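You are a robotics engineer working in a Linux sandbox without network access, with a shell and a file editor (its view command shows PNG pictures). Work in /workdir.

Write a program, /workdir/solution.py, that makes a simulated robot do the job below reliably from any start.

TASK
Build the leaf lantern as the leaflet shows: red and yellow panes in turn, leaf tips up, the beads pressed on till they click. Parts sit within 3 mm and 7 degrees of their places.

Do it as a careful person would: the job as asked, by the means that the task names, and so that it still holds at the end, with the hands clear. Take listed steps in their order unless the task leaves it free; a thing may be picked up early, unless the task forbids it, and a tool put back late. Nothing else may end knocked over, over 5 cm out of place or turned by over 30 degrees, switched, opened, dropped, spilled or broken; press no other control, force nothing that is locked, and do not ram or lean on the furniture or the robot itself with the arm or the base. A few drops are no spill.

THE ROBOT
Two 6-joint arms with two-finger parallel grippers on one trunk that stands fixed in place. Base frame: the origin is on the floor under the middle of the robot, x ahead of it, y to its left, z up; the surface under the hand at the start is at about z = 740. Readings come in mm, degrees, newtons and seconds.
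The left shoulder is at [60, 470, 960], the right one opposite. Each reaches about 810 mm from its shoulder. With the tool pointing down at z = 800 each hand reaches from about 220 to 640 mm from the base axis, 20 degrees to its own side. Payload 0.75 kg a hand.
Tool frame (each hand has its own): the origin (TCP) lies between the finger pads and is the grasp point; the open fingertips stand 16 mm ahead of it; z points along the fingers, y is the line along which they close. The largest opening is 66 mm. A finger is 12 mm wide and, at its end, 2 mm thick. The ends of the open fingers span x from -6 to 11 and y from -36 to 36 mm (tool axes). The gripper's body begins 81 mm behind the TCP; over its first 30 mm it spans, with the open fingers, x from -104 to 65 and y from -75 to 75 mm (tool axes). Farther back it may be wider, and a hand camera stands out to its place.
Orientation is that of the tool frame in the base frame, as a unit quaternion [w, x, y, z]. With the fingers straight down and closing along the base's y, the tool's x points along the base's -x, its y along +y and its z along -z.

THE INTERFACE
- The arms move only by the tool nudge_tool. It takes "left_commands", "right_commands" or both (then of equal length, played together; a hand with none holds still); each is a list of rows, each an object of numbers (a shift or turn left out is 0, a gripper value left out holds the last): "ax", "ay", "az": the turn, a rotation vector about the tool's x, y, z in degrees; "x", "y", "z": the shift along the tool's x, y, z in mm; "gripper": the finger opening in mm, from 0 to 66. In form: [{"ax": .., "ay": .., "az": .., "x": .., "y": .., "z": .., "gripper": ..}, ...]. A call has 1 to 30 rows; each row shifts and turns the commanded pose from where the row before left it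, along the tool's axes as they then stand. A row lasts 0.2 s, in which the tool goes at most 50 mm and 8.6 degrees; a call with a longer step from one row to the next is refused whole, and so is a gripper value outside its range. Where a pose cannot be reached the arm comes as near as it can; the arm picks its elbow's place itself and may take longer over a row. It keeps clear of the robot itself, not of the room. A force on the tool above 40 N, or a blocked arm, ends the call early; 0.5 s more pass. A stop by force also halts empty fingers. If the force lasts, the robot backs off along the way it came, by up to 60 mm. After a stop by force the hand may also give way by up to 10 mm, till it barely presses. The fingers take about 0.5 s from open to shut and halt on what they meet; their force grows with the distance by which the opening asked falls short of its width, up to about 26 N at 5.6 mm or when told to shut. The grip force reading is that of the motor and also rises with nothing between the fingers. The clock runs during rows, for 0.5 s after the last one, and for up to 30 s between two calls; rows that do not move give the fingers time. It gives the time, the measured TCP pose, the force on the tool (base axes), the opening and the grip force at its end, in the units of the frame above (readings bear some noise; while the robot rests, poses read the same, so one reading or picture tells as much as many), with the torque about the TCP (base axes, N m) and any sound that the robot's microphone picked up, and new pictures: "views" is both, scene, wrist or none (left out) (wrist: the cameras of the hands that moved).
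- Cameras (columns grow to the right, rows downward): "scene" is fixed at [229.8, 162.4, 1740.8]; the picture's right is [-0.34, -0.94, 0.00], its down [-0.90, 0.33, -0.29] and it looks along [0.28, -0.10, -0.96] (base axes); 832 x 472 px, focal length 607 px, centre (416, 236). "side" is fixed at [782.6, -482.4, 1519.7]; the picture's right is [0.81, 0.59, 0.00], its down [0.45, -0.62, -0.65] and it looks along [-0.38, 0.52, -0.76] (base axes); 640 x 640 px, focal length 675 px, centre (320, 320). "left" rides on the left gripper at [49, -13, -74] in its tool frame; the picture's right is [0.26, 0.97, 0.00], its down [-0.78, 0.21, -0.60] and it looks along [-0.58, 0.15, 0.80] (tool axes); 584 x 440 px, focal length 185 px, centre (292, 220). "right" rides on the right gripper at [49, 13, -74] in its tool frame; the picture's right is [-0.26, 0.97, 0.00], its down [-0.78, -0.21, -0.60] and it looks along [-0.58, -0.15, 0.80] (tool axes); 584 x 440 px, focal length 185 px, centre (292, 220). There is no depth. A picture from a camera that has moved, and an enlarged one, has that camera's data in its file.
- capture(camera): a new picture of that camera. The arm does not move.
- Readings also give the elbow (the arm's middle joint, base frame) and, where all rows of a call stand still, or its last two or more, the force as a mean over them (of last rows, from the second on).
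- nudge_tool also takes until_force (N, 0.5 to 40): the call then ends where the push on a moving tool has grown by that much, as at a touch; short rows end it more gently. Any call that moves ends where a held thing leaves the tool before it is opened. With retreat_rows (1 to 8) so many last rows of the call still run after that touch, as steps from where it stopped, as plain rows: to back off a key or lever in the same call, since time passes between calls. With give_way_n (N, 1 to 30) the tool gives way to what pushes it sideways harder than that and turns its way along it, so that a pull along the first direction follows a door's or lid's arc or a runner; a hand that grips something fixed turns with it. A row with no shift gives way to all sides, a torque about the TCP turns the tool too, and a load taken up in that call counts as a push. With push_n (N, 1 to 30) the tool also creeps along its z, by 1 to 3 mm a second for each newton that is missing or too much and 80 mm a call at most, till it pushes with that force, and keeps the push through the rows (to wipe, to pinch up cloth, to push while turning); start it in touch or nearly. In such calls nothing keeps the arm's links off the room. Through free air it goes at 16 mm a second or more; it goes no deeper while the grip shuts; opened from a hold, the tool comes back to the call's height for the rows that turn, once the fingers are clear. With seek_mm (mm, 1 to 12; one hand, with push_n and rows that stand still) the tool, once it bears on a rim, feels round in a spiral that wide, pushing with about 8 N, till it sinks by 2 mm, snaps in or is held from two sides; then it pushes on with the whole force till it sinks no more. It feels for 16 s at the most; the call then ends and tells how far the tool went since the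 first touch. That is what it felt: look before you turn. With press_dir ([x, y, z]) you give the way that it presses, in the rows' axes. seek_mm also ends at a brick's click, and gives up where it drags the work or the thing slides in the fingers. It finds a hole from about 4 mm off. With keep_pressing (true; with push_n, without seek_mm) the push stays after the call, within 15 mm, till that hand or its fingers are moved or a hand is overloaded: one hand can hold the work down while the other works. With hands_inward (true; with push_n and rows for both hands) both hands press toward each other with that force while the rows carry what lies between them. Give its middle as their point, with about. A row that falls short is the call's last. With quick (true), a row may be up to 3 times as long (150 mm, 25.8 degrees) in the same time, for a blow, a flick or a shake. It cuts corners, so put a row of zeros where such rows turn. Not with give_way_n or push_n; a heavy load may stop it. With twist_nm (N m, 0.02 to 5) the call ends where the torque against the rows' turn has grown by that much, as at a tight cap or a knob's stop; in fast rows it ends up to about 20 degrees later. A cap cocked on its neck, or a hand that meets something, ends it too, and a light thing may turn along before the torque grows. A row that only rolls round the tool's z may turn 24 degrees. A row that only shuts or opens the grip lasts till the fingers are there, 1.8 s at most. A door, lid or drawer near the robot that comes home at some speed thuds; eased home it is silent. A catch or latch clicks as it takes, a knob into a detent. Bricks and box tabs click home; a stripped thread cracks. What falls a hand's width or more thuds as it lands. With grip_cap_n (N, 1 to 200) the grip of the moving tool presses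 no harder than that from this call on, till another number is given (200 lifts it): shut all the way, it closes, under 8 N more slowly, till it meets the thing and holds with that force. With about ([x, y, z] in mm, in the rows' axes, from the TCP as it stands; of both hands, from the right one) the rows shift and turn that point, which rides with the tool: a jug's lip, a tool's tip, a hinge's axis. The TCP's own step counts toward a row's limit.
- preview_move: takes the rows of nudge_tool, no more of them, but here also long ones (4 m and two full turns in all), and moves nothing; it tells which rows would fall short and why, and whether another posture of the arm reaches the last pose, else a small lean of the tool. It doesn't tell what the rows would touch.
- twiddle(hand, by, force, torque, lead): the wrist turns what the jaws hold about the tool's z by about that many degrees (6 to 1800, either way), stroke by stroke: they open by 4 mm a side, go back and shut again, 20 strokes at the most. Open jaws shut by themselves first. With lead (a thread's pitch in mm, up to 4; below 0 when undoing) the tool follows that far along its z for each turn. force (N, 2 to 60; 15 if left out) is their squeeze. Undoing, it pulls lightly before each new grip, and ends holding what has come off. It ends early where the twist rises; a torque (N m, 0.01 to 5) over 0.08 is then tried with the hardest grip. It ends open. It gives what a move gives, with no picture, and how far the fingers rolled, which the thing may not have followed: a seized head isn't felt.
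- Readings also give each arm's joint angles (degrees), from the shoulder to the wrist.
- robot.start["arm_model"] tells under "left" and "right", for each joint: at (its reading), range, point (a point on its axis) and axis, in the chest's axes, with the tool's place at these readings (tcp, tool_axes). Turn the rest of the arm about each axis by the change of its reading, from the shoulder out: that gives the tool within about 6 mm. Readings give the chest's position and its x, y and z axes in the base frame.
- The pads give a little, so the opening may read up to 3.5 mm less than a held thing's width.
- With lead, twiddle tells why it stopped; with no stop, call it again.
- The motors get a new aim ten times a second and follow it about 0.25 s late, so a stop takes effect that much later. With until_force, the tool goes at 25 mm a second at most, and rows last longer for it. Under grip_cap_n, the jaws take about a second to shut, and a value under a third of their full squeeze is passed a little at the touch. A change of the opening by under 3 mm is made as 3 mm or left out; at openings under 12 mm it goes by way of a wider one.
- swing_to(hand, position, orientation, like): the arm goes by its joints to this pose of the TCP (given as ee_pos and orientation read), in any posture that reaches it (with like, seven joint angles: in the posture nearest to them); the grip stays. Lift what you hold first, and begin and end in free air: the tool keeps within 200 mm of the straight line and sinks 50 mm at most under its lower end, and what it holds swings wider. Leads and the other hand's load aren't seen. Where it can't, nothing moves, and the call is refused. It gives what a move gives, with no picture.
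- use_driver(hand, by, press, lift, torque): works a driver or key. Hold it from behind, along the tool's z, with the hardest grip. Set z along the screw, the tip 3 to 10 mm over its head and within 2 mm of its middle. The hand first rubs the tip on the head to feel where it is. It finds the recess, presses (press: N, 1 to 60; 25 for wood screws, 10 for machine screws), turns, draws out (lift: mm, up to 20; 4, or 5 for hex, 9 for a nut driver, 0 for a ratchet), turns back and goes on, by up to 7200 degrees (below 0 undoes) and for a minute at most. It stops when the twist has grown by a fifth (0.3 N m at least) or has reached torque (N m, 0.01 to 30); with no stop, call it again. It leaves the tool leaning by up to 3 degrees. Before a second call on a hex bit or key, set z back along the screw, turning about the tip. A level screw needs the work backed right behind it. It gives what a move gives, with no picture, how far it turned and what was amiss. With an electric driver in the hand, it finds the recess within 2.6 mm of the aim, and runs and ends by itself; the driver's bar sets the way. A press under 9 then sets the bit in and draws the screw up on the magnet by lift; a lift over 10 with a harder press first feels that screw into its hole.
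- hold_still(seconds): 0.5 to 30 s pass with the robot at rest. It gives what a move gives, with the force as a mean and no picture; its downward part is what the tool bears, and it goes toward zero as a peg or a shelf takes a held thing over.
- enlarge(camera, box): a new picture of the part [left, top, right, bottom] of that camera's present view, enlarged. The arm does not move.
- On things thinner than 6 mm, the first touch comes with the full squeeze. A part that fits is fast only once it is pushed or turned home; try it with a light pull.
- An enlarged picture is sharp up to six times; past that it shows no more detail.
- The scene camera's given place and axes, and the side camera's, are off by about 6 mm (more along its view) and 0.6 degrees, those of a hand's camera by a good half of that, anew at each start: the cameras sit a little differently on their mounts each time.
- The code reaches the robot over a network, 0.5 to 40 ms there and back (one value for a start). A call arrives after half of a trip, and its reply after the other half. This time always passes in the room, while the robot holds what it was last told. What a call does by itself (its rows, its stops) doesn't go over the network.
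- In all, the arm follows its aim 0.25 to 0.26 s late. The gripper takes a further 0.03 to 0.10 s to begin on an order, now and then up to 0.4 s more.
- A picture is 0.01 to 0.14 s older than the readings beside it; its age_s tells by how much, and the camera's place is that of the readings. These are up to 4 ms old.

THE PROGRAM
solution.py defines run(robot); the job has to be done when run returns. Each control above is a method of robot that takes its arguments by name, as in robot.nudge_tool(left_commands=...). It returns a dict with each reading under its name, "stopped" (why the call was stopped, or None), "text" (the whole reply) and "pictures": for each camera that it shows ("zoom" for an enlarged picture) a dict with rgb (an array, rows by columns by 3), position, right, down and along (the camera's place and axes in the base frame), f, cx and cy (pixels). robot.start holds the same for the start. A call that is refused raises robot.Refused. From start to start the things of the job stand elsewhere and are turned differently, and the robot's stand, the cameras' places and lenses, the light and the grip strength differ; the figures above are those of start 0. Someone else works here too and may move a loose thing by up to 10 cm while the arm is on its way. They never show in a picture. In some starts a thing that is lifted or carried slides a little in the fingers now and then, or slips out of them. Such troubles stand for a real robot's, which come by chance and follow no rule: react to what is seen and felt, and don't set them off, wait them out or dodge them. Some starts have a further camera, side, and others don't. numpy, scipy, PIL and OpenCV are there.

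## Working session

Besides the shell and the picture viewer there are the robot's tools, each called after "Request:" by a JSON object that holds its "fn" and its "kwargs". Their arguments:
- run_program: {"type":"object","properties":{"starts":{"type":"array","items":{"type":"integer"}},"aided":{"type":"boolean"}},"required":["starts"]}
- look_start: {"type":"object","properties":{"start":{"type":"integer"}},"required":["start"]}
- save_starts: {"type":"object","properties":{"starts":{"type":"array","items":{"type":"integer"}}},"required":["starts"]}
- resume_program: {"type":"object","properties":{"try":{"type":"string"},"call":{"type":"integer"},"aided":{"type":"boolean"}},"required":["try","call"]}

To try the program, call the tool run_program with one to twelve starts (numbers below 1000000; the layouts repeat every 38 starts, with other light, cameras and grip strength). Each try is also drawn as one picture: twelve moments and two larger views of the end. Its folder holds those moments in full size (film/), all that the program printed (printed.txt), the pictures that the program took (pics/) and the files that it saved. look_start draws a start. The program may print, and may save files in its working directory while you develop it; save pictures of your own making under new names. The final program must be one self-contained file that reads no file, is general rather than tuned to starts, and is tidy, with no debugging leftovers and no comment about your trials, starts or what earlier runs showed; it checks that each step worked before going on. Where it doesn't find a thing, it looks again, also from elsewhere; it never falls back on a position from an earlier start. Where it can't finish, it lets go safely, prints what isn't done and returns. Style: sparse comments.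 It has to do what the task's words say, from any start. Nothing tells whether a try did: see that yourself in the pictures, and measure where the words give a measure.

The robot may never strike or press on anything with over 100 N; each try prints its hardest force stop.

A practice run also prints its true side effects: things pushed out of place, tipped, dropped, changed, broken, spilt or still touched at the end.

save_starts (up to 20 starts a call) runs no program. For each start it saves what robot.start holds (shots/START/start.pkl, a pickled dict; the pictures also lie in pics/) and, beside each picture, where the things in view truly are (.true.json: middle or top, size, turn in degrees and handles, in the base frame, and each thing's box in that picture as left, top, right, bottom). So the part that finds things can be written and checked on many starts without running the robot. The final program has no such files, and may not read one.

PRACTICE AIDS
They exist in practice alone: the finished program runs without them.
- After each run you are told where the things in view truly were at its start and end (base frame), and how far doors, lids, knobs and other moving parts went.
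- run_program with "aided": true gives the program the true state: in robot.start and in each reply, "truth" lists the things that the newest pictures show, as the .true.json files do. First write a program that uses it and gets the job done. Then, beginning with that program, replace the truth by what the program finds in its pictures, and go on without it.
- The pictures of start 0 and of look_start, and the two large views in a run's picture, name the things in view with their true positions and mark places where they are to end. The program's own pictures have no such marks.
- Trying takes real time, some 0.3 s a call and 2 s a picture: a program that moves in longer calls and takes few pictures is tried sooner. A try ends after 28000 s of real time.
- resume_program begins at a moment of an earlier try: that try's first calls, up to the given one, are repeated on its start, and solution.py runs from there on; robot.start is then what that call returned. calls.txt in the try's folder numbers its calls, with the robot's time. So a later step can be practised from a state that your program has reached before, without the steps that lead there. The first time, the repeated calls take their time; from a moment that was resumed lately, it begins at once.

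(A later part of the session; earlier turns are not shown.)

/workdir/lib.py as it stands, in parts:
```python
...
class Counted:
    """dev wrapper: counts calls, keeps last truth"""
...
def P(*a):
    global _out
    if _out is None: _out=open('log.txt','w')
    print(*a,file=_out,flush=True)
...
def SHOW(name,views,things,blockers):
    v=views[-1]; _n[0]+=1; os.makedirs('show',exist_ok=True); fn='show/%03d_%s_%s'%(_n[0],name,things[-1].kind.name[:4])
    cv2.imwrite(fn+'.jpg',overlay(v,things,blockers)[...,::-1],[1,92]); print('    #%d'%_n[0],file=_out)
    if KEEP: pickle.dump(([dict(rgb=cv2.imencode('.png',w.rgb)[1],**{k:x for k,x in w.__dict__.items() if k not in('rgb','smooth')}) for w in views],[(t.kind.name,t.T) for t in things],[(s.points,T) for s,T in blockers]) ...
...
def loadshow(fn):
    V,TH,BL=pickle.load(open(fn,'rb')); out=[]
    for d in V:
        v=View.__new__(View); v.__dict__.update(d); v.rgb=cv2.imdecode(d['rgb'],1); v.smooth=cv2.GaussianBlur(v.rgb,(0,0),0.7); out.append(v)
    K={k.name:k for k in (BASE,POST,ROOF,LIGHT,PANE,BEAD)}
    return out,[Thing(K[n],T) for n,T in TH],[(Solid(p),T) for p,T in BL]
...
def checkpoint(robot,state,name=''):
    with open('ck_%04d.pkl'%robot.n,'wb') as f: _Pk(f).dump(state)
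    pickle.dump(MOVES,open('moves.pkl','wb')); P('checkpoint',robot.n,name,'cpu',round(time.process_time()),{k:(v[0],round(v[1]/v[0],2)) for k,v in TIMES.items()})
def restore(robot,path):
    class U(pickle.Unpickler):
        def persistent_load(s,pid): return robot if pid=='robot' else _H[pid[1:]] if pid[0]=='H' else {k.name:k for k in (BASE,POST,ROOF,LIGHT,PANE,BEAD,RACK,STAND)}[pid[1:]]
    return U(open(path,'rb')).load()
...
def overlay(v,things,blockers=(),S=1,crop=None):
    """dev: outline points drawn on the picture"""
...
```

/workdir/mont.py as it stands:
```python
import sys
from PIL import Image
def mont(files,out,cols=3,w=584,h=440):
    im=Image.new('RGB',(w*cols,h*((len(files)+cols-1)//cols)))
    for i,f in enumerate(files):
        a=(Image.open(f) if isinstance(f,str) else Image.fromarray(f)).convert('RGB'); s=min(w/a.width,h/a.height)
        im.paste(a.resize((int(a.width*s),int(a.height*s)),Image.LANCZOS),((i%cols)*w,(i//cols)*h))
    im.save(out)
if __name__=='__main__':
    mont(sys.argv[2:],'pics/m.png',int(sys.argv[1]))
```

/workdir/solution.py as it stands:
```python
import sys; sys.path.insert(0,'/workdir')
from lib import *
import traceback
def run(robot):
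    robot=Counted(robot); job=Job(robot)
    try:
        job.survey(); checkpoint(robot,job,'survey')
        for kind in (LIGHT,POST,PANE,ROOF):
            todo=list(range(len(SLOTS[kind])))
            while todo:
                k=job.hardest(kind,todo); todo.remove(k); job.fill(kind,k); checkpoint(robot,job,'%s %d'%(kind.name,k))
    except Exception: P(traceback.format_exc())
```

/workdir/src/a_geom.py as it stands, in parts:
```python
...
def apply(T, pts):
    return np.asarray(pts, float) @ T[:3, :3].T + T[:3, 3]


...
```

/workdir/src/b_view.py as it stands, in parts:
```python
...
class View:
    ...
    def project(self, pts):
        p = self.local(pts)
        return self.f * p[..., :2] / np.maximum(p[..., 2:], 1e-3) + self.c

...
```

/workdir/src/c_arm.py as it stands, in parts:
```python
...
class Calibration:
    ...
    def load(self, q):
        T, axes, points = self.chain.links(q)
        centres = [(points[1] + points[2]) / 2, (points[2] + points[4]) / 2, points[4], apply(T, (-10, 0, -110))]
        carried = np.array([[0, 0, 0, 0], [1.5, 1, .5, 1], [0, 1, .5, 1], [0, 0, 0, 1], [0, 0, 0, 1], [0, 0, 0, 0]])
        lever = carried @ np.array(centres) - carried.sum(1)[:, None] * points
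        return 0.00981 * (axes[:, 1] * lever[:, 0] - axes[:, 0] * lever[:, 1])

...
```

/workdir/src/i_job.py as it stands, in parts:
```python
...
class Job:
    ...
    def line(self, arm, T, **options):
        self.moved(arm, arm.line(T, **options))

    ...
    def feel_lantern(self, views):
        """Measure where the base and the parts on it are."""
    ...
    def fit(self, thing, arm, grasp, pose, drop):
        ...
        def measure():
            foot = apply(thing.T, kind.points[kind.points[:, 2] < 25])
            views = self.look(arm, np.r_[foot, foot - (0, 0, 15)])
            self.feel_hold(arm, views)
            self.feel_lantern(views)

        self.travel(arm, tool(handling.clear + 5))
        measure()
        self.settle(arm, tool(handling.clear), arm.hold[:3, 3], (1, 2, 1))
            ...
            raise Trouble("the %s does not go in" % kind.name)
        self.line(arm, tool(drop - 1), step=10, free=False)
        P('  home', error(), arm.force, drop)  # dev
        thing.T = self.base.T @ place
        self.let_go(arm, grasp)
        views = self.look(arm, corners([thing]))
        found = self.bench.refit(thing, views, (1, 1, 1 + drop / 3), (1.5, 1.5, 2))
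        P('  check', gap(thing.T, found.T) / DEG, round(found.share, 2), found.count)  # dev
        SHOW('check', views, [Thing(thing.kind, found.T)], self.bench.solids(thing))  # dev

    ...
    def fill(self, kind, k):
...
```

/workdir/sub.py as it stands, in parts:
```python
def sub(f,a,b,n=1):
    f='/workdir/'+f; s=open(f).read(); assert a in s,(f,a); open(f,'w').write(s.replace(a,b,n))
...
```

```bash
cd /workdir; cat runs/014_start9/solution.py | cut -c1-220 | sed -n 3,30p; python3 - <<'E'
import pickle,numpy as np
np.set_printoptions(precision=2,suppress=True,linewidth=200)
L=pickle.load(open('runs/015_start9/log.pkl','rb'))
c0,q0=L[0][2],L[0][3]
for m,j,c,q,t in L[:32]: print(m,j,c-c0,q-q0,round(t,2))
E
```

```text
def run(robot):
    D=Dev(robot,'/workdir/runs/009_start9/ck_0026.pkl'); L,R=D.L,D.R
    try:
        B=np.array([420.25,50.2,0]); p=B+[10,170,0]
        v=D.go(L,pointing(p+[49,-13,140],0),'l'); D.zoom(L,v,box(p+[0,0,105],(11,11,1)),'posttop')
        v=D.go(L,pointing(B+[49-30,-13+30,70],0),'l'); D.zoom(L,v,box(B+[-53.7,31,29],(9,9,1)),'hole'); D.zoom(L,v,box(B+[-30,30,29],(52,52,1)),'base')
        L.line(raised(L.pose,90))
        D.go(L,pointing([420,120,170],-40,35)); log=[]
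        for j,span in ((0,0.5),(4,0.7),(2,0.8),(1,1.6)):
            c0=L.q+L.lead; q0=L.q.copy()
            for s in np.r_[np.linspace(0,1,13)[1:],np.linspace(1,-1,25)[1:],np.linspace(-1,0.5,19)[1:]]:
                c=c0.copy(); c[j]+=s*span*RAD
                L.send([c],rest=0,free=False); log.append((j,(c-c0)/RAD,(L.q-q0)/RAD))
        pickle.dump(log,open('log.pkl','wb'))
        D.go(L,pointing([280,300,230],-30))
        b=np.array([292.1,-147.9,0]); R.grip(30)
        v=D.go(R,pointing(b+[0,0,70],0),'r'); T=pointing(b+[0,0,25],0); R.line(T,rest=1); R.settle(T); v=D.look(R,'r'); D.zoom(R,v,box(b+[0,0,8],(10,10,10)),'bead')
        R.grip(0); P('bead w',R.width); hold=inv(R.pose)@upright(b); D.x['hold']=hold; v=D.look(R,'r'); D.zoom(R,v,box(b+[0,0,8],(10,10,10)),'bead')
        R.line(raised(T,100)); c=np.array([300,-100,200.]); D.go(R,pointing(c,90)); D.ck('bead shown')
        D.go(L,aim(L,np.array([300,130,182.]),c+[0,0,-15])); v=D.look(L,'obs')
        D.zoom(L,v,apply(R.pose@hold,box((0,0,8),(10,10,10))),'beadside')
        D.go(R,pointing(c+[0,60,-10],90,75)); D.zoom(L,v,apply(R.pose@hold,box((0,0,0),(10,10,1))),'beadunder')
        D.ck('end')
    finally: D.save()
plain+rest 0 [0. 0. 0. 0. 0. 0.] [0. 0. 0. 0. 0. 0.] 1.4
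plain+rest 0 [0.12 0.   0.   0.   0.   0.  ] [ 0.09 -0.03  0.04 -0.23 -0.03  0.39] 1.3
plain+rest 0 [0.25 0.   0.   0.   0.   0.  ] [ 0.24 -0.02  0.09 -0.66 -0.1   0.88] 1.3
plain+rest 0 [0.38 0.   0.   0.   0.   0.  ] [ 0.25 -0.1   0.15  0.47 -0.1  -0.4 ] 1.4
plain+rest 0 [0.25 0.   0.   0.   0.   0.  ] [ 0.26 -0.13  0.15  0.54 -0.1  -0.53] 1.3
plain+rest 0 [0.12 0.   0.   0.   0.   0.  ] [ 0.27 -0.14  0.14 -0.85 -0.22  0.96] 1.3
plain+rest 0 [0. 0. 0. 0. 0. 0.] [ 0.26 -0.17  0.18 -0.76 -0.22  0.9 ] 1.4
plain+rest 0 [-0.12  0.    0.    0.    0.    0.  ] [ 0.09 -0.2   0.22 -0.35 -0.21  0.47] 1.3
plain+rest 0 [-0.25  0.    0.    0.    0.    0.  ] [-0.02 -0.23  0.27 -0.15 -0.27  0.18] 1.4
plain+rest 0 [-0.37  0.    0.    0.    0.    0.  ] [-0.2  -0.26  0.3  -0.14 -0.3   0.46] 1.3
plain+rest 0 [-0.5  0.   0.   0.   0.   0. ] [-0.34 -0.26  0.31 -0.04 -0.31  0.36] 1.3
plain+rest 0 [-0.62  0.    0.    0.    0.    0.  ] [-0.47 -0.3   0.32  0.16 -0.3   0.07] 1.4
plain+rest 0 [-0.5  0.   0.   0.   0.   0. ] [-0.47 -0.32  0.31  0.14 -0.33  0.07] 1.3
plain+rest 0 [-0.37  0.    0.    0.    0.    0.  ] [-0.46 -0.36  0.25 -0.02 -0.22  0.29] 1.3
plain+rest 0 [-0.25  0.    0.    0.    0.    0.  ] [-0.28 -0.36  0.22 -0.34 -0.18  0.69] 1.4
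plain+rest 0 [-0.12  0.    0.    0.    0.    0.  ] [-0.15 -0.38  0.24 -0.22 -0.2   0.39] 1.3
plain+rest 4 [-0.12  0.    0.    0.    0.17  0.  ] [-0.14 -0.39  0.22 -0.22 -0.13  0.39] 1.3
plain+rest 4 [-0.12  0.    0.    0.    0.35  0.  ] [-0.13 -0.42  0.28 -0.24 -0.17  0.39] 1.4
plain+rest 4 [-0.12  0.    0.    0.    0.52  0.  ] [-0.14 -0.45  0.34 -0.25 -0.19  0.39] 1.3
plain+rest 4 [-0.12  0.    0.    0.    0.7   0.  ] [-0.12 -0.46  0.36  0.13  0.18  0.16] 1.3
plain+rest 4 [-0.12  0.    0.    0.    0.52  0.  ] [-0.12 -0.48  0.33  0.15  0.29  0.16] 1.4
plain+rest 4 [-0.12  0.    0.    0.    0.35  0.  ] [-0.12 -0.51  0.34  0.15  0.29  0.16] 1.3
plain+rest 4 [-0.12  0.    0.    0.    0.17  0.  ] [-0.12 -0.53  0.33 -0.53 -0.1   0.78] 1.4
plain+rest 4 [-0.12  0.    0.    0.    0.    0.  ] [-0.1  -0.54  0.32 -0.53 -0.1   0.78] 1.3
plain+rest 4 [-0.12  0.    0.    0.   -0.18  0.  ] [-0.09 -0.56  0.32 -0.54 -0.12  0.78] 1.3
plain+rest 4 [-0.12  0.    0.    0.   -0.35  0.  ] [-0.08 -0.55  0.31  0.54 -0.17 -0.54] 1.4
plain+rest 4 [-0.12  0.    0.    0.   -0.52  0.  ] [-0.09 -0.59  0.36 -0.12 -0.61  0.09] 1.3
plain+rest 4 [-0.12  0.    0.    0.   -0.7   0.  ] [-0.08 -0.6   0.36 -0.13 -0.61  0.09] 1.3
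plain+rest 4 [-0.12  0.    0.    0.   -0.52  0.  ] [-0.08 -0.62  0.37  0.05 -0.69  0.08] 1.4
plain+rest 4 [-0.12  0.    0.    0.   -0.35  0.  ] [-0.07 -0.63  0.39 -0.54 -0.71  0.56] 1.3
plain+rest 4 [-0.12  0.    0.    0.   -0.18  0.  ] [-0.06 -0.65  0.42 -0.54 -0.74  0.56] 1.3
plain+rest 4 [-0.12  0.    0.    0.    0.    0.  ] [-0.06 -0.67  0.45 -0.26 -0.62  0.47] 1.4
```

```bash
cd /workdir; ls runs/018_start4/ | tr '\n' ' '; python3 - <<'E'
import json,glob
f=sorted(glob.glob('/workdir/shots/4/pics/*.true.json'))[0]
d=json.load(open(f)); print(type(d)); 
L=d if isinstance(d,list) else d.get('things',d)
for t in L[:30]: print(str(t)[:260])
E
```

```text
calls.txt ck_0037.pkl ck_0066.pkl ck_0104.pkl ck_0151.pkl ck_0190.pkl ck_0226.pkl ck_0266.pkl ck_0300.pkl ck_0338.pkl ck_0395.pkl ck_0452.pkl ck_0506.pkl film film.png log.txt moves.pkl pics printed.txt show solution.py <class 'dict'>
{'name': 'lantern base', 'centre': [482.0, 90.0, 763.0], 'size': [162.0, 140.0, 29.0], 'yaw': -90.0, 'tilt': 0, 'foot_top_z': [749.0, 778.0], 'box': [227, 170, 315, 247]}
{'name': 'electric tea light', 'centre': [312.0, 194.0, 768.0], 'size': [38.0, 38.0, 38.0], 'yaw': -86.0, 'tilt': 0, 'foot_top_z': [749.0, 787.0], 'box': [353, 117, 384, 148]}
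{'name': 'grooved post', 'centre': [492.0, 370.0, 809.0], 'size': [16.0, 18.0, 118.0], 'yaw': -90.0, 'tilt': 0, 'foot_top_z': [750.0, 867.0]}
{'name': 'grooved post', 'centre': [492.0, 315.0, 809.0], 'size': [16.0, 18.0, 118.0], 'yaw': -90.0, 'tilt': 0, 'foot_top_z': [750.0, 867.0]}
{'name': 'grooved post', 'centre': [492.0, 260.0, 809.0], 'size': [16.0, 18.0, 118.0], 'yaw': -90.0, 'tilt': 0, 'foot_top_z': [750.0, 867.0]}
{'name': 'grooved post', 'centre': [572.0, 370.0, 809.0], 'size': [16.0, 18.0, 118.0], 'yaw': -90.0, 'tilt': 0, 'foot_top_z': [750.0, 867.0], 'box': [377, 267, 402, 313]}
{'name': 'grooved post', 'centre': [572.0, 315.0, 809.0], 'size': [16.0, 18.0, 118.0], 'yaw': -90.0, 'tilt': 0, 'foot_top_z': [750.0, 867.0]}
{'name': 'grooved post', 'centre': [572.0, 260.0, 809.0], 'size': [16.0, 18.0, 118.0], 'yaw': -90.0, 'tilt': 0, 'foot_top_z': [750.0, 867.0], 'box': [333, 258, 349, 304]}
{'name': 'red leaf pane', 'centre': [463.0, -55.0, 793.0], 'size': [54.0, 3.0, 88.0], 'yaw': -90.0, 'tilt': 2, 'foot_top_z': [749.0, 838.0]}
{'name': 'yellow leaf pane', 'centre': [568.0, -55.0, 793.0], 'size': [54.0, 3.0, 88.0], 'yaw': -90.0, 'tilt': 2, 'foot_top_z': [749.0, 838.0], 'box': [188, 226, 209, 261]}
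{'name': 'red leaf pane', 'centre': [463.0, -140.0, 793.0], 'size': [54.0, 3.0, 88.0], 'yaw': -90.0, 'tilt': 2, 'foot_top_z': [749.0, 838.0], 'box': [74, 161, 159, 188]}
{'name': 'yellow leaf pane', 'centre': [568.0, -140.0, 793.0], 'size': [54.0, 3.0, 88.0], 'yaw': -90.0, 'tilt': 2, 'foot_top_z': [749.0, 838.0], 'box': [116, 246, 138, 251]}
{'name': 'red leaf pane', 'centre': [463.0, -225.0, 793.0], 'size': [54.0, 3.0, 88.0], 'yaw': -90.0, 'tilt': 2, 'foot_top_z': [749.0, 838.0], 'box': [0, 147, 103, 180]}
{'name': 'yellow leaf pane', 'centre': [568.0, -225.0, 793.0], 'size': [54.0, 3.0, 88.0], 'yaw': -90.0, 'tilt': 2, 'foot_top_z': [749.0, 838.0]}
{'name': 'lantern roof', 'centre': [377.0, 310.0, 764.0], 'size': [154.0, 133.0, 31.0], 'yaw': -90.0, 'tilt': 0, 'foot_top_z': [749.0, 780.0], 'box': [367, 145, 454, 224]}
{'name': 'wooden bead', 'centre': [358.0, -69.0, 757.0], 'size': [16.0, 16.0, 16.0], 'yaw': 126.0, 'tilt': 0, 'foot_top_z': [749.0, 765.0], 'box': [173, 104, 188, 117]}
```

```bash
cd /workdir; cat >> lib.py <<'E'
_TB={}
def TR(robot,tag=''):
    """dev: true state of the parts in the lantern, relative to the base"""
    t=getattr(robot,'__dict__',{}).get('last_truth') or []
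    for x in t:
        if x['name']=='lantern base': _TB['b']=x
    if 'b' not in _TB: return
    b=_TB['b']; c=np.array(b['centre']); out=['base %d,%d/%d/%d'%(*c[:2],b['yaw'],b['tilt'])]
    for x in t:
        d=np.array(x['centre'])-c; r=np.hypot(*d[:2]); a=math.degrees(math.atan2(d[1],d[0]))
        if r<90 and x is not b and 'light' not in x['name']:
            out.append('%s@%d r%d z%d t%d'%(x['name'].split()[-1][:2],round(a)%360,round(r),x['foot_top_z'][0]-749,x['tilt']))
    P('   T',tag,' | '.join(sorted(out)))
E
python3 - <<'E'
from sub import *
sub('/workdir/src/i_job.py',"""            self.feel_lantern(views)

""","""            self.feel_lantern(views)
            TR(arm.robot)  # dev

""")
sub('/workdir/src/i_job.py',"""        SHOW('check',""","""        TR(arm.robot)  # dev
        SHOW('check',""")
E
cat > solution.py <<'E'
import sys; sys.path.insert(0,'/workdir')
from lib import *
import traceback
def run(robot):
    robot=Counted(robot,338); job=restore(robot,'/workdir/runs/018_start4/ck_0338.pkl')
    try:
        for k in (5,0):
            job.fill(PANE,k); checkpoint(robot,job,'%d'%k)
    except Exception: P(traceback.format_exc())
E
cat sub.py
```

```text
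def sub(f,a,b,n=1):
    f='/workdir/'+f; s=open(f).read(); assert a in s,(f,a); open(f,'w').write(s.replace(a,b,n))
def between(f,a,b,new):
    f='/workdir/'+f; s=open(f).read(); i=s.index(a); j=s.index(b,i) if b else len(s); open(f,'w').write(s[:i]+new+s[j:])Traceback (most recent call last):
  File "<stdin>", line 2, in <module>
  File "/workdir/sub.py", line 2, in sub
    f='/workdir/'+f; s=open(f).read(); assert a in s,(f,a); open(f,'w').write(s.replace(a,b,n))
                       ~~~~^^^
FileNotFoundError: [Errno 2] No such file or directory: '/workdir//workdir/src/i_job.py'
```

Request:
{"fn": "resume_program", "kwargs": {"try": "runs/018_start4", "call": 338, "aided": true}}

```text
start 4: the program ran to its end; ended at 461 s after 93 calls; force stops 0; side effects: none; picture: runs/019_start4/film.png
truly, at the start (base frame, mm): lantern base middle [482.0, 90.0, 763.0], turned -90.0 degrees; electric tea light middle [312.0, 194.0, 768.0], turned -86.0 degrees; grooved post middle [492.0, 370.0, 809.0], turned -90.0 degrees; grooved post middle [492.0, 315.0, 809.0], turned -90.0 degrees; grooved post middle [492.0, 260.0, 809.0], turned -90.0 degrees; grooved post middle [572.0, 370.0, 809.0], turned -90.0 degrees; grooved post middle [572.0, 315.0, 809.0], turned -90.0 degrees; grooved post middle [572.0, 260.0, 809.0], turned -90.0 degrees; red leaf pane middle [463.0, -55.0, 793.0], turned -90.0 degrees; yellow leaf pane middle [568.0, -55.0, 793.0], turned -90.0 degrees; red leaf pane middle [463.0, -140.0, 793.0], turned -90.0 degrees; yellow leaf pane middle [568.0, -140.0, 793.0], turned -90.0 degrees; red leaf pane middle [463.0, -225.0, 793.0], turned -90.0 degrees; yellow leaf pane middle [568.0, -225.0, 793.0], turned -90.0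 degrees; lantern roof middle [377.0, 310.0, 764.0], turned -90.0 degrees; wooden bead middle [358.0, -69.0, 757.0], turned 126.0 degrees
truly, at the end (base frame, mm): lantern base middle [482.0, 90.0, 763.0], turned -90.0 degrees; electric tea light middle [482.0, 91.0, 791.0], turned -87.0 degrees; grooved post middle [482.0, 152.0, 824.0], turned -149.0 degrees; grooved post middle [428.0, 59.0, 824.0], turned -150.0 degrees; grooved post middle [428.0, 122.0, 824.0], turned -90.0 degrees; grooved post middle [535.0, 59.0, 824.0], turned -150.0 degrees; grooved post middle [536.0, 121.0, 824.0], turned -90.0 degrees; grooved post middle [482.0, 28.0, 824.0], turned -90.0 degrees; red leaf pane middle [509.0, 137.0, 822.0], turned -30.0 degrees; yellow leaf pane middle [568.0, -55.0, 793.0], turned -90.0 degrees; red leaf pane middle [464.0, -140.0, 793.0], turned -90.0 degrees; yellow leaf pane middle [569.0, -140.0, 793.0], turned -90.0 degrees; red leaf pane middle [508.0, 43.0, 822.0], turned -151.0 degrees; yellow leaf pane middle [536.0, 90.0, 822.0], turned -90.0 degrees; lantern roof middle [377.0, 310.0, 764.0], turned -90.0 degrees; wooden bead middle [358.0, -69.0, 757.0], turned 126.0 degrees
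```

```bash
cd /workdir; grep -v -e cand -e '^    #' -e locate -e lantern runs/019_start4/log.txt | cut -c1-200 | sed 's/  */ /g'; python3 - <<'E'
from sub import *
sub('src/i_job.py',"""            self.feel_lantern(views)

""","""            self.feel_lantern(views)
            TR(arm.robot)  # dev

""")
sub('src/i_job.py',"""        SHOW('check',""","""        TR(arm.robot)  # dev
        SHOW('check',""")
E
```

```text
pane 5 from [ 554.42 -214.81 0.05] 10.9 [('take', 'right', 3, 62, 0), ('offer', 'right', 3, -53, 0), ('take', 'left', 3, 67, 0), ('fit', 'left', 3, 30, 24)]
 grip right 2.0 1.07 [-0.3 -0.87 0.2 0.2 0.02 0.09]
 hold pane [ 0.11 0.1 0.01 -0.12 -0.46 0.3 ] 0.59 0.58 141 [0.21 1.05 0.66 1.25 0.39 0.24]
 hold pane [-0.19 0.03 -0.21 -0.01 0.08 -0.01] 0.58 0.57 141 [0.5 0.41 1. 0.96 0.78 0.35]
 grip left 2.0 0.77 [ 0.38 -0.14 0.8 0.01 -0.11 0.05]
 hold pane [ 1.63 0.28 -0.46 0.4 2.77 -0.12] 0.51 0.53 258 [0.68 0.89 1.03 0.84 0.6 0.18]
 hold pane [ 0.35 0.15 -0.31 0.04 -0.13 -0.24] 0.61 0.61 214 [0.22 0.96 1.14 1. 0.2 0.2 ]
 hold pane [ 0.4 -0.01 -0.29 -0.01 0.11 -0.15] 0.59 0.6 214 [0.22 1.01 1.16 1.14 0.21 0.26]
 hover [ 1.21 0.92 95.51 0.32 -0.28 0.31] 3.38
 probe [ 1.12 0.75 84.38 0.34 -0.33 0.19] [-0.2 -0.6 1.1]
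 hold pane [ 0.42 0.03 -0.33 0.1 0.06 -0.08] 0.59 0.61 182 [0.24 1.01 1.16 1.25 0.23 0.3 ]
 seen [ 0.2 2.57 83.68 0.55 -0.18 0.83]
 home [ 0.25 1.29 24.53 0.42 0.11 0.4 ] [-0.5 0.5 3.9] 24
 check [-0.75 -0.11 3.38 -0.08 -0.49 0.66] 0.55 108
checkpoint 392 5 cpu 5 {'nud': (32, 2.21), 'cap': (11, 0.6), 'enl': (11, 0.55)}
pane 0 from [449.81 -44.76 0.03] 3.9 [('take', 'left', 3, 30, 0), ('fit', 'left', 3, 30, 24)]
 grip left 2.0 1.09 [ 0.4 -0.8 1.04 0.27 -0.23 -0.02]
 hold pane [ 0.69 0.01 -0.39 0.08 0.24 -0.11] 0.57 0.58 259 [0.18 0.95 1.16 0.95 0.17 0.19]
 hold pane [ 0.17 -0.08 -0.32 -0.07 0.1 0.06] 0.52 0.57 216 [0.95 0.44 1.17 0.48 1.09 0.33]
 hold pane [ 0.15 0.1 -0.29 -0.16 -0.57 -0.17] 0.57 0.57 209 [0.95 0.43 1.17 0.48 1.1 0.31]
 hover [-1.01 0.36 95.52 0.27 -0.3 0.01] 2.39
 probe [-2.41 -0.39 82.42 0.08 0.26 -0.09] [0.5 0.3 1.3]
 hold pane [ 0.25 -0.13 -0.26 0.06 0.18 0.06] 0.57 0.56 180 [0.95 0.45 1.17 0.56 1.15 0.3 ]
 seen [-2.63 0.29 81.97 0.27 0.46 -0.4 ]
 home [-0.6 1.38 22.15 0.14 -0.01 0.38] [ 1.1 -0.9 1.1] 24
 check [ 0.12 0.32 3.66 0.16 -0.04 0.04] 0.53 96
checkpoint 431 0 cpu 7 {'nud': (57, 1.88), 'cap': (18, 0.58), 'enl': (18, 0.52)}
```

```bash
cd /workdir; cat > t10.py <<'E'
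from lib import *
import mont
ims=[]
for n in ('125_lantern_pane','129_lantern_pane'):
    V,TH,BL=loadshow('runs/018_start4/show/%s.pkl'%n)
    print([(t.kind.name,np.round(t.T[:3,3],1).tolist()) for t in TH], V[-1].T[:3,3], V[-1].rgb.shape)
    ims.append(overlay(V[-1],TH,[],S=1.5))
mont.mont(ims,'pics/m.png',2,876,660)
E
python3 t10.py
```

```text
[('base', [473.4, 99.7, -0.0]), ('post', [525.4, 65.8, 17.3]), ('post', [528.7, 127.8, 17.3]), ('post', [470.1, 37.8, 17.3]), ('post', [476.8, 161.6, 17.3]), ('post', [421.5, 133.6, 17.3]), ('post', [418.1, 71.7, 17.3]), ('tea light', [473.4, 99.7, 25.0]), ('pane', [497.7, 51.8, 29.0]), ('pane', [444.1, 54.7, 29.0]), ('pane', [527.0, 96.8, 29.0])] [422.13 185.33 269.71] (440, 584, 3)
[('base', [473.7, 99.8, -0.0]), ('post', [525.5, 65.8, 17.3]), ('post', [529.0, 127.7, 17.3]), ('post', [470.1, 37.9, 17.3]), ('post', [477.2, 161.7, 17.3]), ('post', [421.8, 133.8, 17.3]), ('post', [418.3, 71.9, 17.3]), ('tea light', [473.7, 99.8, 25.0]), ('pane', [497.8, 51.9, 29.0]), ('pane', [444.2, 54.9, 29.0]), ('pane', [527.3, 96.8, 29.0])] [425.69 184.46 244.24] (440, 584, 3)
```

View /workdir/pics/m.png

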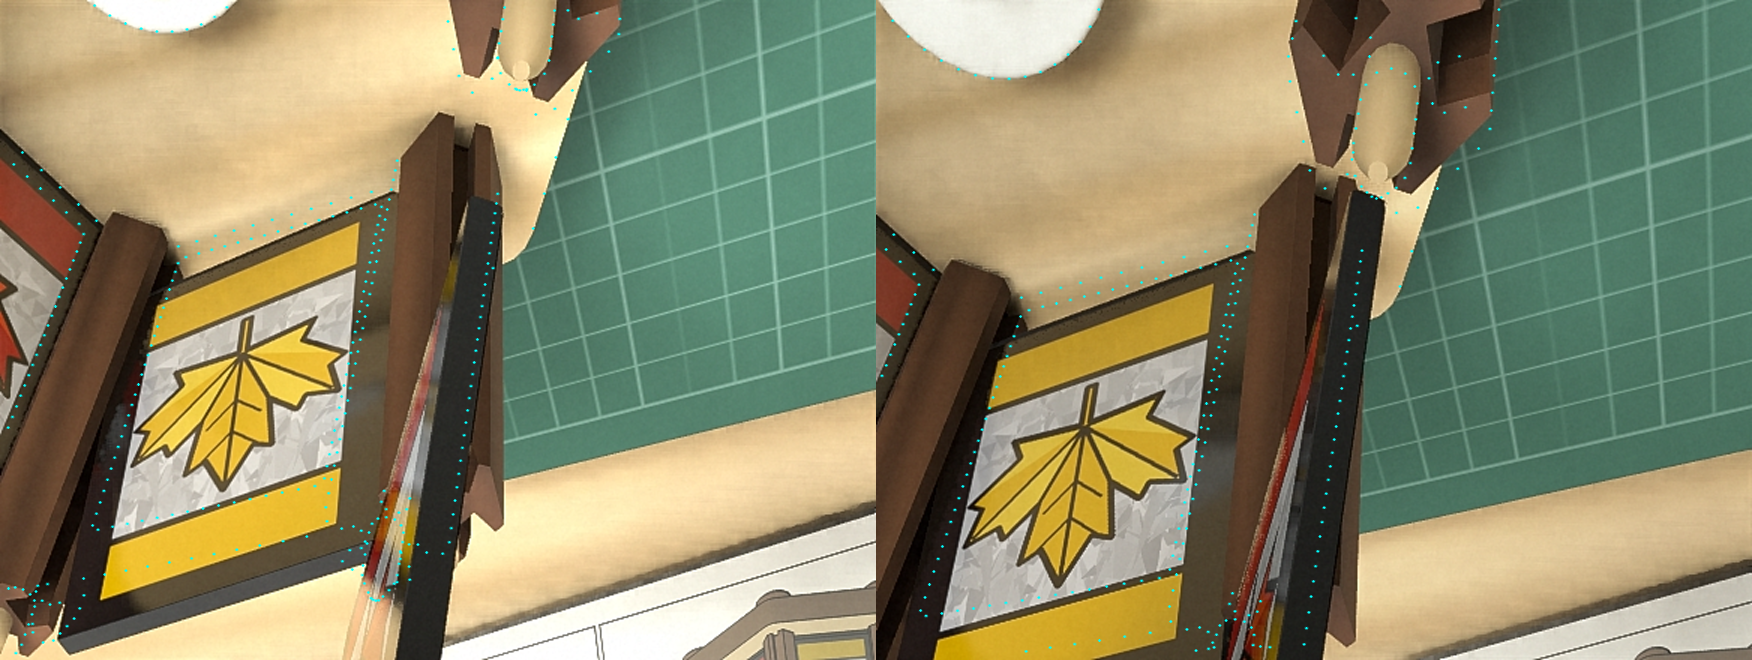

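```bash
cd /workdir; cat > t10.py <<'E'
from lib import *
import mont
def wire(v,t,S=1.5,col=(255,0,255)):
    im=cv2.resize(v.rgb,None,fx=S,fy=S,interpolation=cv2.INTER_CUBIC)
    for s in t.kind.solids:
        for a,b,f,g in s.edges:
            p=(v.project(apply(t.T,np.array([a,b])))+0.5)*S-0.5
            cv2.line(im,*[tuple((x*16).astype(int).tolist()) for x in p],col,1,cv2.LINE_AA,4)
    return im
if __name__=='__main__':
  ims=[]
  for n in ('122_locate_pane','123_hold_pane','124_hold_pane','128_hold_pane'):
    V,TH,BL=loadshow('runs/018_start4/show/%s.pkl'%n)
    ims.append(wire(V[-1],TH[0],1.3))
  mont.mont(ims,'pics/m.png',2,759,572)
E
python3 t10.py
```

```text
(no output)
```

View /workdir/pics/m.png

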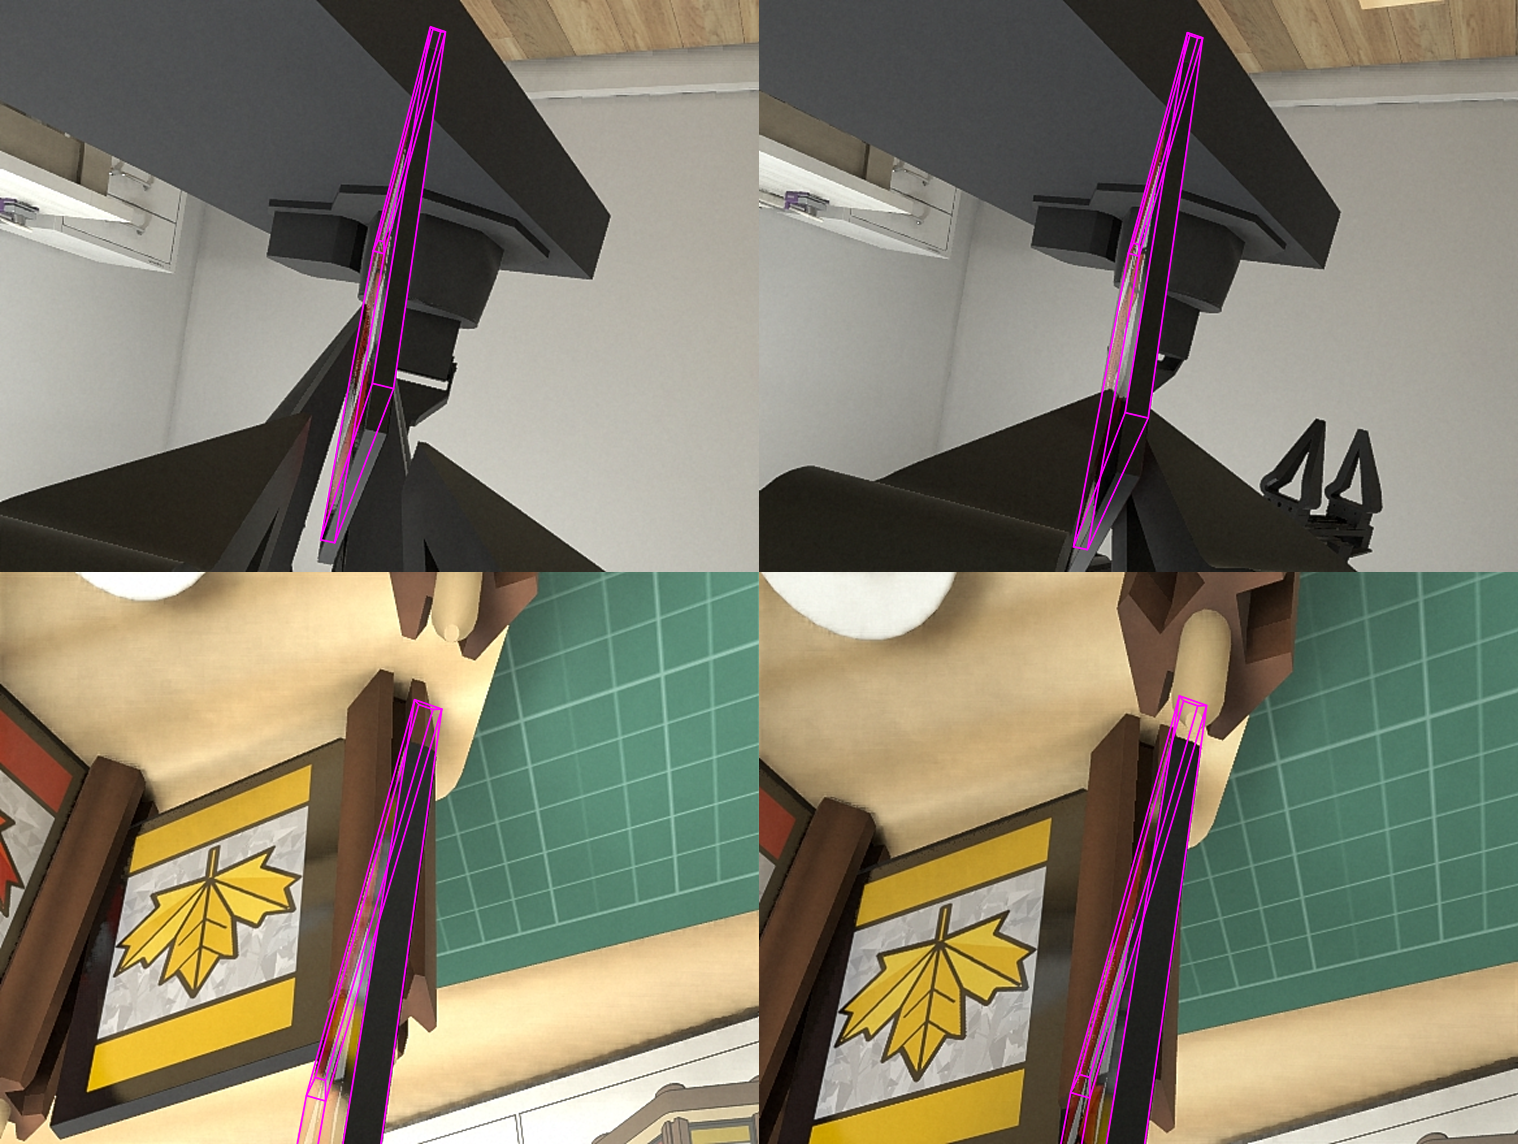

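```bash
cd /workdir; python3 - <<'E'
import json,glob
for s in range(20):
    fs=sorted(glob.glob('/workdir/shots/%d/pics/*.true.json'%s))
    if not fs: continue
    d=json.load(open(fs[0])); L=d if isinstance(d,list) else d['things']
    b=[t for t in L if 'bead' in t['name']]; base=[t for t in L if 'base' in t['name']][0]
    print(s,base['centre'][:2],base['yaw'],[(t['centre'],t['tilt'],t['foot_top_z']) for t in b], len(L))
E
tail -3 runs/018_start9/log.txt | cut -c1-200;  tail -1 runs/018_start8/log.txt | cut -c1-200; grep cand runs/018_start[489]/log.txt | grep bead | sed 's/  */ /g' | cut -c10-
```

```text
0 [532.0, 90.0] -90.0 [([578.0, -216.0, 757.0], 0, [749.0, 765.0])] 16
1 [482.0, 90.0] -90.0 [([329.0, -224.0, 757.0], 0, [749.0, 765.0])] 16
2 [482.0, 140.0] -90.0 [([495.0, -73.0, 757.0], 0, [749.0, 765.0])] 16
3 [482.0, -10.0] -90.0 [([300.0, -259.0, 757.0], 0, [749.0, 765.0])] 16
4 [482.0, 90.0] -90.0 [([358.0, -69.0, 757.0], 0, [749.0, 765.0])] 16
5 [482.0, -10.0] -90.0 [([311.0, -324.0, 757.0], 0, [749.0, 765.0])] 16
6 [482.0, 140.0] -90.0 [([378.0, -163.0, 757.0], 0, [749.0, 765.0])] 16
7 [482.0, 90.0] -90.0 [([323.0, -315.0, 748.0], 90, [737.0, 759.0])] 16
8 [532.0, -10.0] -90.0 [([589.0, -228.0, 757.0], 0, [749.0, 765.0])] 16
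9 [432.0, 40.0] -90.0 [([457.0, -169.0, 757.0], 0, [749.0, 765.0])] 16
10 [482.0, 140.0] -90.0 [([303.0, -21.0, 757.0], 0, [749.0, 765.0])] 16
11 [482.0, 90.0] -90.0 [([259.0, -150.0, 748.0], 180, [740.0, 756.0])] 16
12 [432.0, 40.0] -90.0 [([548.0, -230.0, 757.0], 0, [749.0, 765.0])] 16
13 [432.0, -10.0] -90.0 [([548.0, -314.0, 757.0], 0, [749.0, 765.0])] 16
14 [532.0, 40.0] -90.0 [([375.0, -282.0, 757.0], 0, [749.0, 765.0])] 16
15 [482.0, 190.0] -90.0 [([430.0, -130.0, 757.0], 0, [749.0, 765.0])] 16
16 [532.0, 40.0] -90.0 [([349.0, -144.0, 757.0], 0, [749.0, 765.0])] 16
17 [482.0, 90.0] -90.0 [([604.0, -226.0, 757.0], 0, [749.0, 765.0])] 16
18 [482.0, 40.0] -90.0 [([513.0, -158.0, 757.0], 0, [749.0, 765.0])] 16
19 [482.0, 90.0] -90.0 [([307.0, -269.0, 757.0], 0, [749.0, 765.0])] 16
  check [-0.09 -0.05 -1.48 -0.05 -0.09  0.7 ] 0.86 186
    #144
checkpoint 562 roof 0 cpu 52 {'swi': (2, 0.85), 'nud': (344, 1.86), 'cap': (116, 0.6), 'enl': (100, 0.55)}
checkpoint 599 roof 0 cpu 62 {'swi': (2, 0.73), 'nud': (361, 1.95), 'cap': (126, 0.63), 'enl': (110, 0.57)}
start4/log.txt: cand bead 292.0 -239.0 0.68 [ 292.74 -239.35 -0. ] 0 0.8 208
start4/log.txt: cand bead 342.0 -229.0 0.66 [ 343.19 -230.32 0. ] 0 0.78 205
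start4/log.txt: cand bead 498.0 -303.0 0.65 [ 498.51 -303.12 -9. ] 0 0.82 153
start4/log.txt: cand bead 346.0 -59.0 0.63 [346.01 -58.45 0. ] 0 0.8 198
start4/log.txt: cand bead 596.0 -207.0 0.54 [ 594.4 -208.45 -0. ] 0 0.7 55
start4/log.txt: cand bead 488.0 -211.0 0.47 [ 486.27 -212.11 0. ] 0 0.51 110
start4/log.txt: cand bead 488.0 -293.0 0.15 [ 497.9 -301.85 -9. ] 0 0.89 44
start8/log.txt: cand bead 427.0 -346.0 0.72 [ 427.24 -344.92 0. ] 0 0.91 220
start8/log.txt: cand bead 473.0 -216.0 0.69 [ 472.64 -216.72 0. ] 0 0.9 185
start8/log.txt: cand bead 653.0 -292.0 0.66 [ 651.22 -290.79 -0. ] 0 0.82 134
start8/log.txt: cand bead 385.0 -404.0 0.66 [ 384.43 -405.39 -9. ] 0 0.77 208
start8/log.txt: cand bead 579.0 -216.0 0.62 [ 577.79 -217.23 0. ] 0 0.78 98
start8/log.txt: cand bead 537.0 -268.0 0.61 [ 535.63 -267.01 0. ] 0 0.61 96
start9/log.txt: cand bead 291.0 -147.0 0.68 [ 291.92 -147.72 0. ] 0 0.7 205
start9/log.txt: cand bead 545.0 -213.0 0.66 [ 542.12 -213.72 -0. ] 0 0.76 130
start9/log.txt: cand bead 297.0 -103.0 0.65 [ 298.12 -102.55 0. ] 0 0.66 199
start9/log.txt: cand bead 369.0 -245.0 0.64 [ 370.24 -245.92 0. ] 0 0.81 178
start9/log.txt: cand bead 323.0 -283.0 0.62 [ 324.16 -284.27 -0. ] 0 0.8 210
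start9/log.txt: cand bead 447.0 -157.0 0.62 [ 445.14 -158.66 0. ] 0 0.77 167
```

```bash
cd /workdir; python3 - <<'E'
import pickle,numpy as np
np.set_printoptions(precision=2,suppress=True,linewidth=200)
L=pickle.load(open('runs/014_start9/log.pkl','rb'))
for jj in (0,2):
  X=[(c[j],q) for j,c,q in L if j==jj]
  print(jj); 
  for k in range(6): print(' ',k,' '.join('%d'%round(100*q[k]) for c,q in X))
  print('  c',' '.join('%d'%round(100*c) for c,q in X))
E
```

```text
0
  0 -2 -2 -5 -4 4 6 6 15 16 25 25 26 22 23 22 19 20 18 15 12 8 8 7 6 -5 -6 -16 -17 -31 -33 -49 -55 -57 -58 -58 -59 -61 -61 -61 -61 -60 -56 -47 -47 -44 -35 -35 -35 -34 -34 -27 -19 -11 -10
  1 -3 -7 -5 -6 -7 -9 -11 -20 -21 -20 -22 -22 -24 -26 -27 -28 -31 -33 -30 -33 -35 -37 -38 -39 -44 -47 -48 -49 -48 -51 -55 -57 -59 -61 -62 -65 -67 -68 -70 -71 -72 -69 -69 -70 -72 -73 -74 -76 -77 -78 -78 -78 -83 -83
  2 13 18 14 14 15 16 19 30 31 31 30 22 20 20 19 19 19 21 20 25 26 27 27 29 33 37 38 39 37 39 45 47 48 49 49 49 50 49 47 47 47 40 40 40 41 44 45 47 47 47 47 45 45 41
  3 0 -8 -23 -29 -54 -60 -60 -70 -70 26 45 45 39 39 49 55 58 60 -53 -62 -41 -41 -39 -39 -22 -19 2 2 21 27 40 53 39 40 40 40 39 39 21 21 17 9 -2 -2 -10 59 59 59 59 59 50 42 31 57
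  4 -9 -15 -13 -13 -12 -11 -13 -16 -16 0 -1 9 6 6 7 7 8 7 7 -4 -6 -5 -4 -8 -8 -13 -11 -11 -13 -13 -15 -16 -14 -19 -18 -17 -16 -13 -8 -8 -7 -2 -5 -4 -3 -11 -12 -14 -14 -13 -13 -12 -12 -1
  5 -1 2 7 10 44 48 48 67 67 -43 -65 -66 -60 -60 -80 -84 -80 -80 47 48 29 28 29 31 6 2 -29 -29 -60 -64 -92 -110 -62 -62 -62 -62 -63 -63 -29 -29 -22 -12 11 11 21 -60 -60 -60 -60 -60 -48 -36 -17 -82
  c 4 8 12 17 21 25 29 33 38 42 46 50 46 42 38 33 29 25 21 17 12 8 4 0 -4 -8 -12 -17 -21 -25 -29 -33 -38 -42 -46 -50 -46 -42 -38 -33 -29 -25 -21 -17 -12 -8 -4 0 4 8 12 17 21 25
2
  0 -1 -1 -1 -3 -5 -11 -11 -10 -10 -9 -9 -9 -9 -8 -8 -6 -6 -5 -5 -6 -6 -7 -7 -9 -7 -8 -11 -11 -17 -17 -20 -19 -20 -19 -19 -19 -17 -17 -19 -19 -19 -19 -19 -19 -19 -19 -19 -18 -20 -17 -15 -19 -8 -8
  1 1 -8 -7 -9 -5 -6 -6 -9 -8 -7 -10 -10 -12 -12 -13 -14 -14 -14 -15 -15 -15 -15 -15 -16 -13 -21 -20 -20 -16 -18 -18 -17 -18 -17 -16 -17 -16 -15 -16 -17 -14 -15 -16 -17 -17 -17 -18 -18 -16 -14 -13 -16 -16 -16
  2 -1 11 9 14 27 30 35 39 39 48 64 67 71 75 76 78 78 76 72 70 65 63 57 35 6 8 3 1 -6 -8 -16 -29 -34 -41 -45 -48 -51 -56 -56 -54 -56 -54 -50 -49 -48 -48 -46 -42 -28 -7 -6 12 18 23
  3 -6 -8 21 20 31 40 40 9 0 -17 -18 -18 -19 -18 -18 -21 -21 -1 3 13 32 29 35 52 61 71 88 94 113 113 112 113 80 80 82 81 80 79 83 81 81 81 69 93 96 96 96 96 81 72 71 70 -10 -8
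  4 4 24 27 25 16 12 12 35 44 43 43 43 40 34 34 35 35 35 56 34 38 34 37 45 71 42 46 47 45 41 48 61 63 63 60 61 54 47 32 30 16 16 2 46 46 46 46 43 40 19 25 13 2 8
  5 7 -7 -25 -26 -35 -57 -57 -28 -26 -6 -6 -6 -6 -6 -5 -9 -9 -27 -26 -26 -37 -39 -42 -65 -75 -75 -98 -105 -126 -127 -128 -128 -118 -108 -107 -107 -107 -108 -108 -108 -108 -108 -99 -106 -112 -112 -112 -112 -107 -96 -96 -96 -28 -28
  c 7 13 20 27 33 40 47 53 60 67 73 80 73 67 60 53 47 40 33 27 20 13 7 0 -7 -13 -20 -27 -33 -40 -47 -53 -60 -67 -73 -80 -73 -67 -60 -53 -47 -40 -33 -27 -20 -13 -7 0 7 13 20 27 33 40
```

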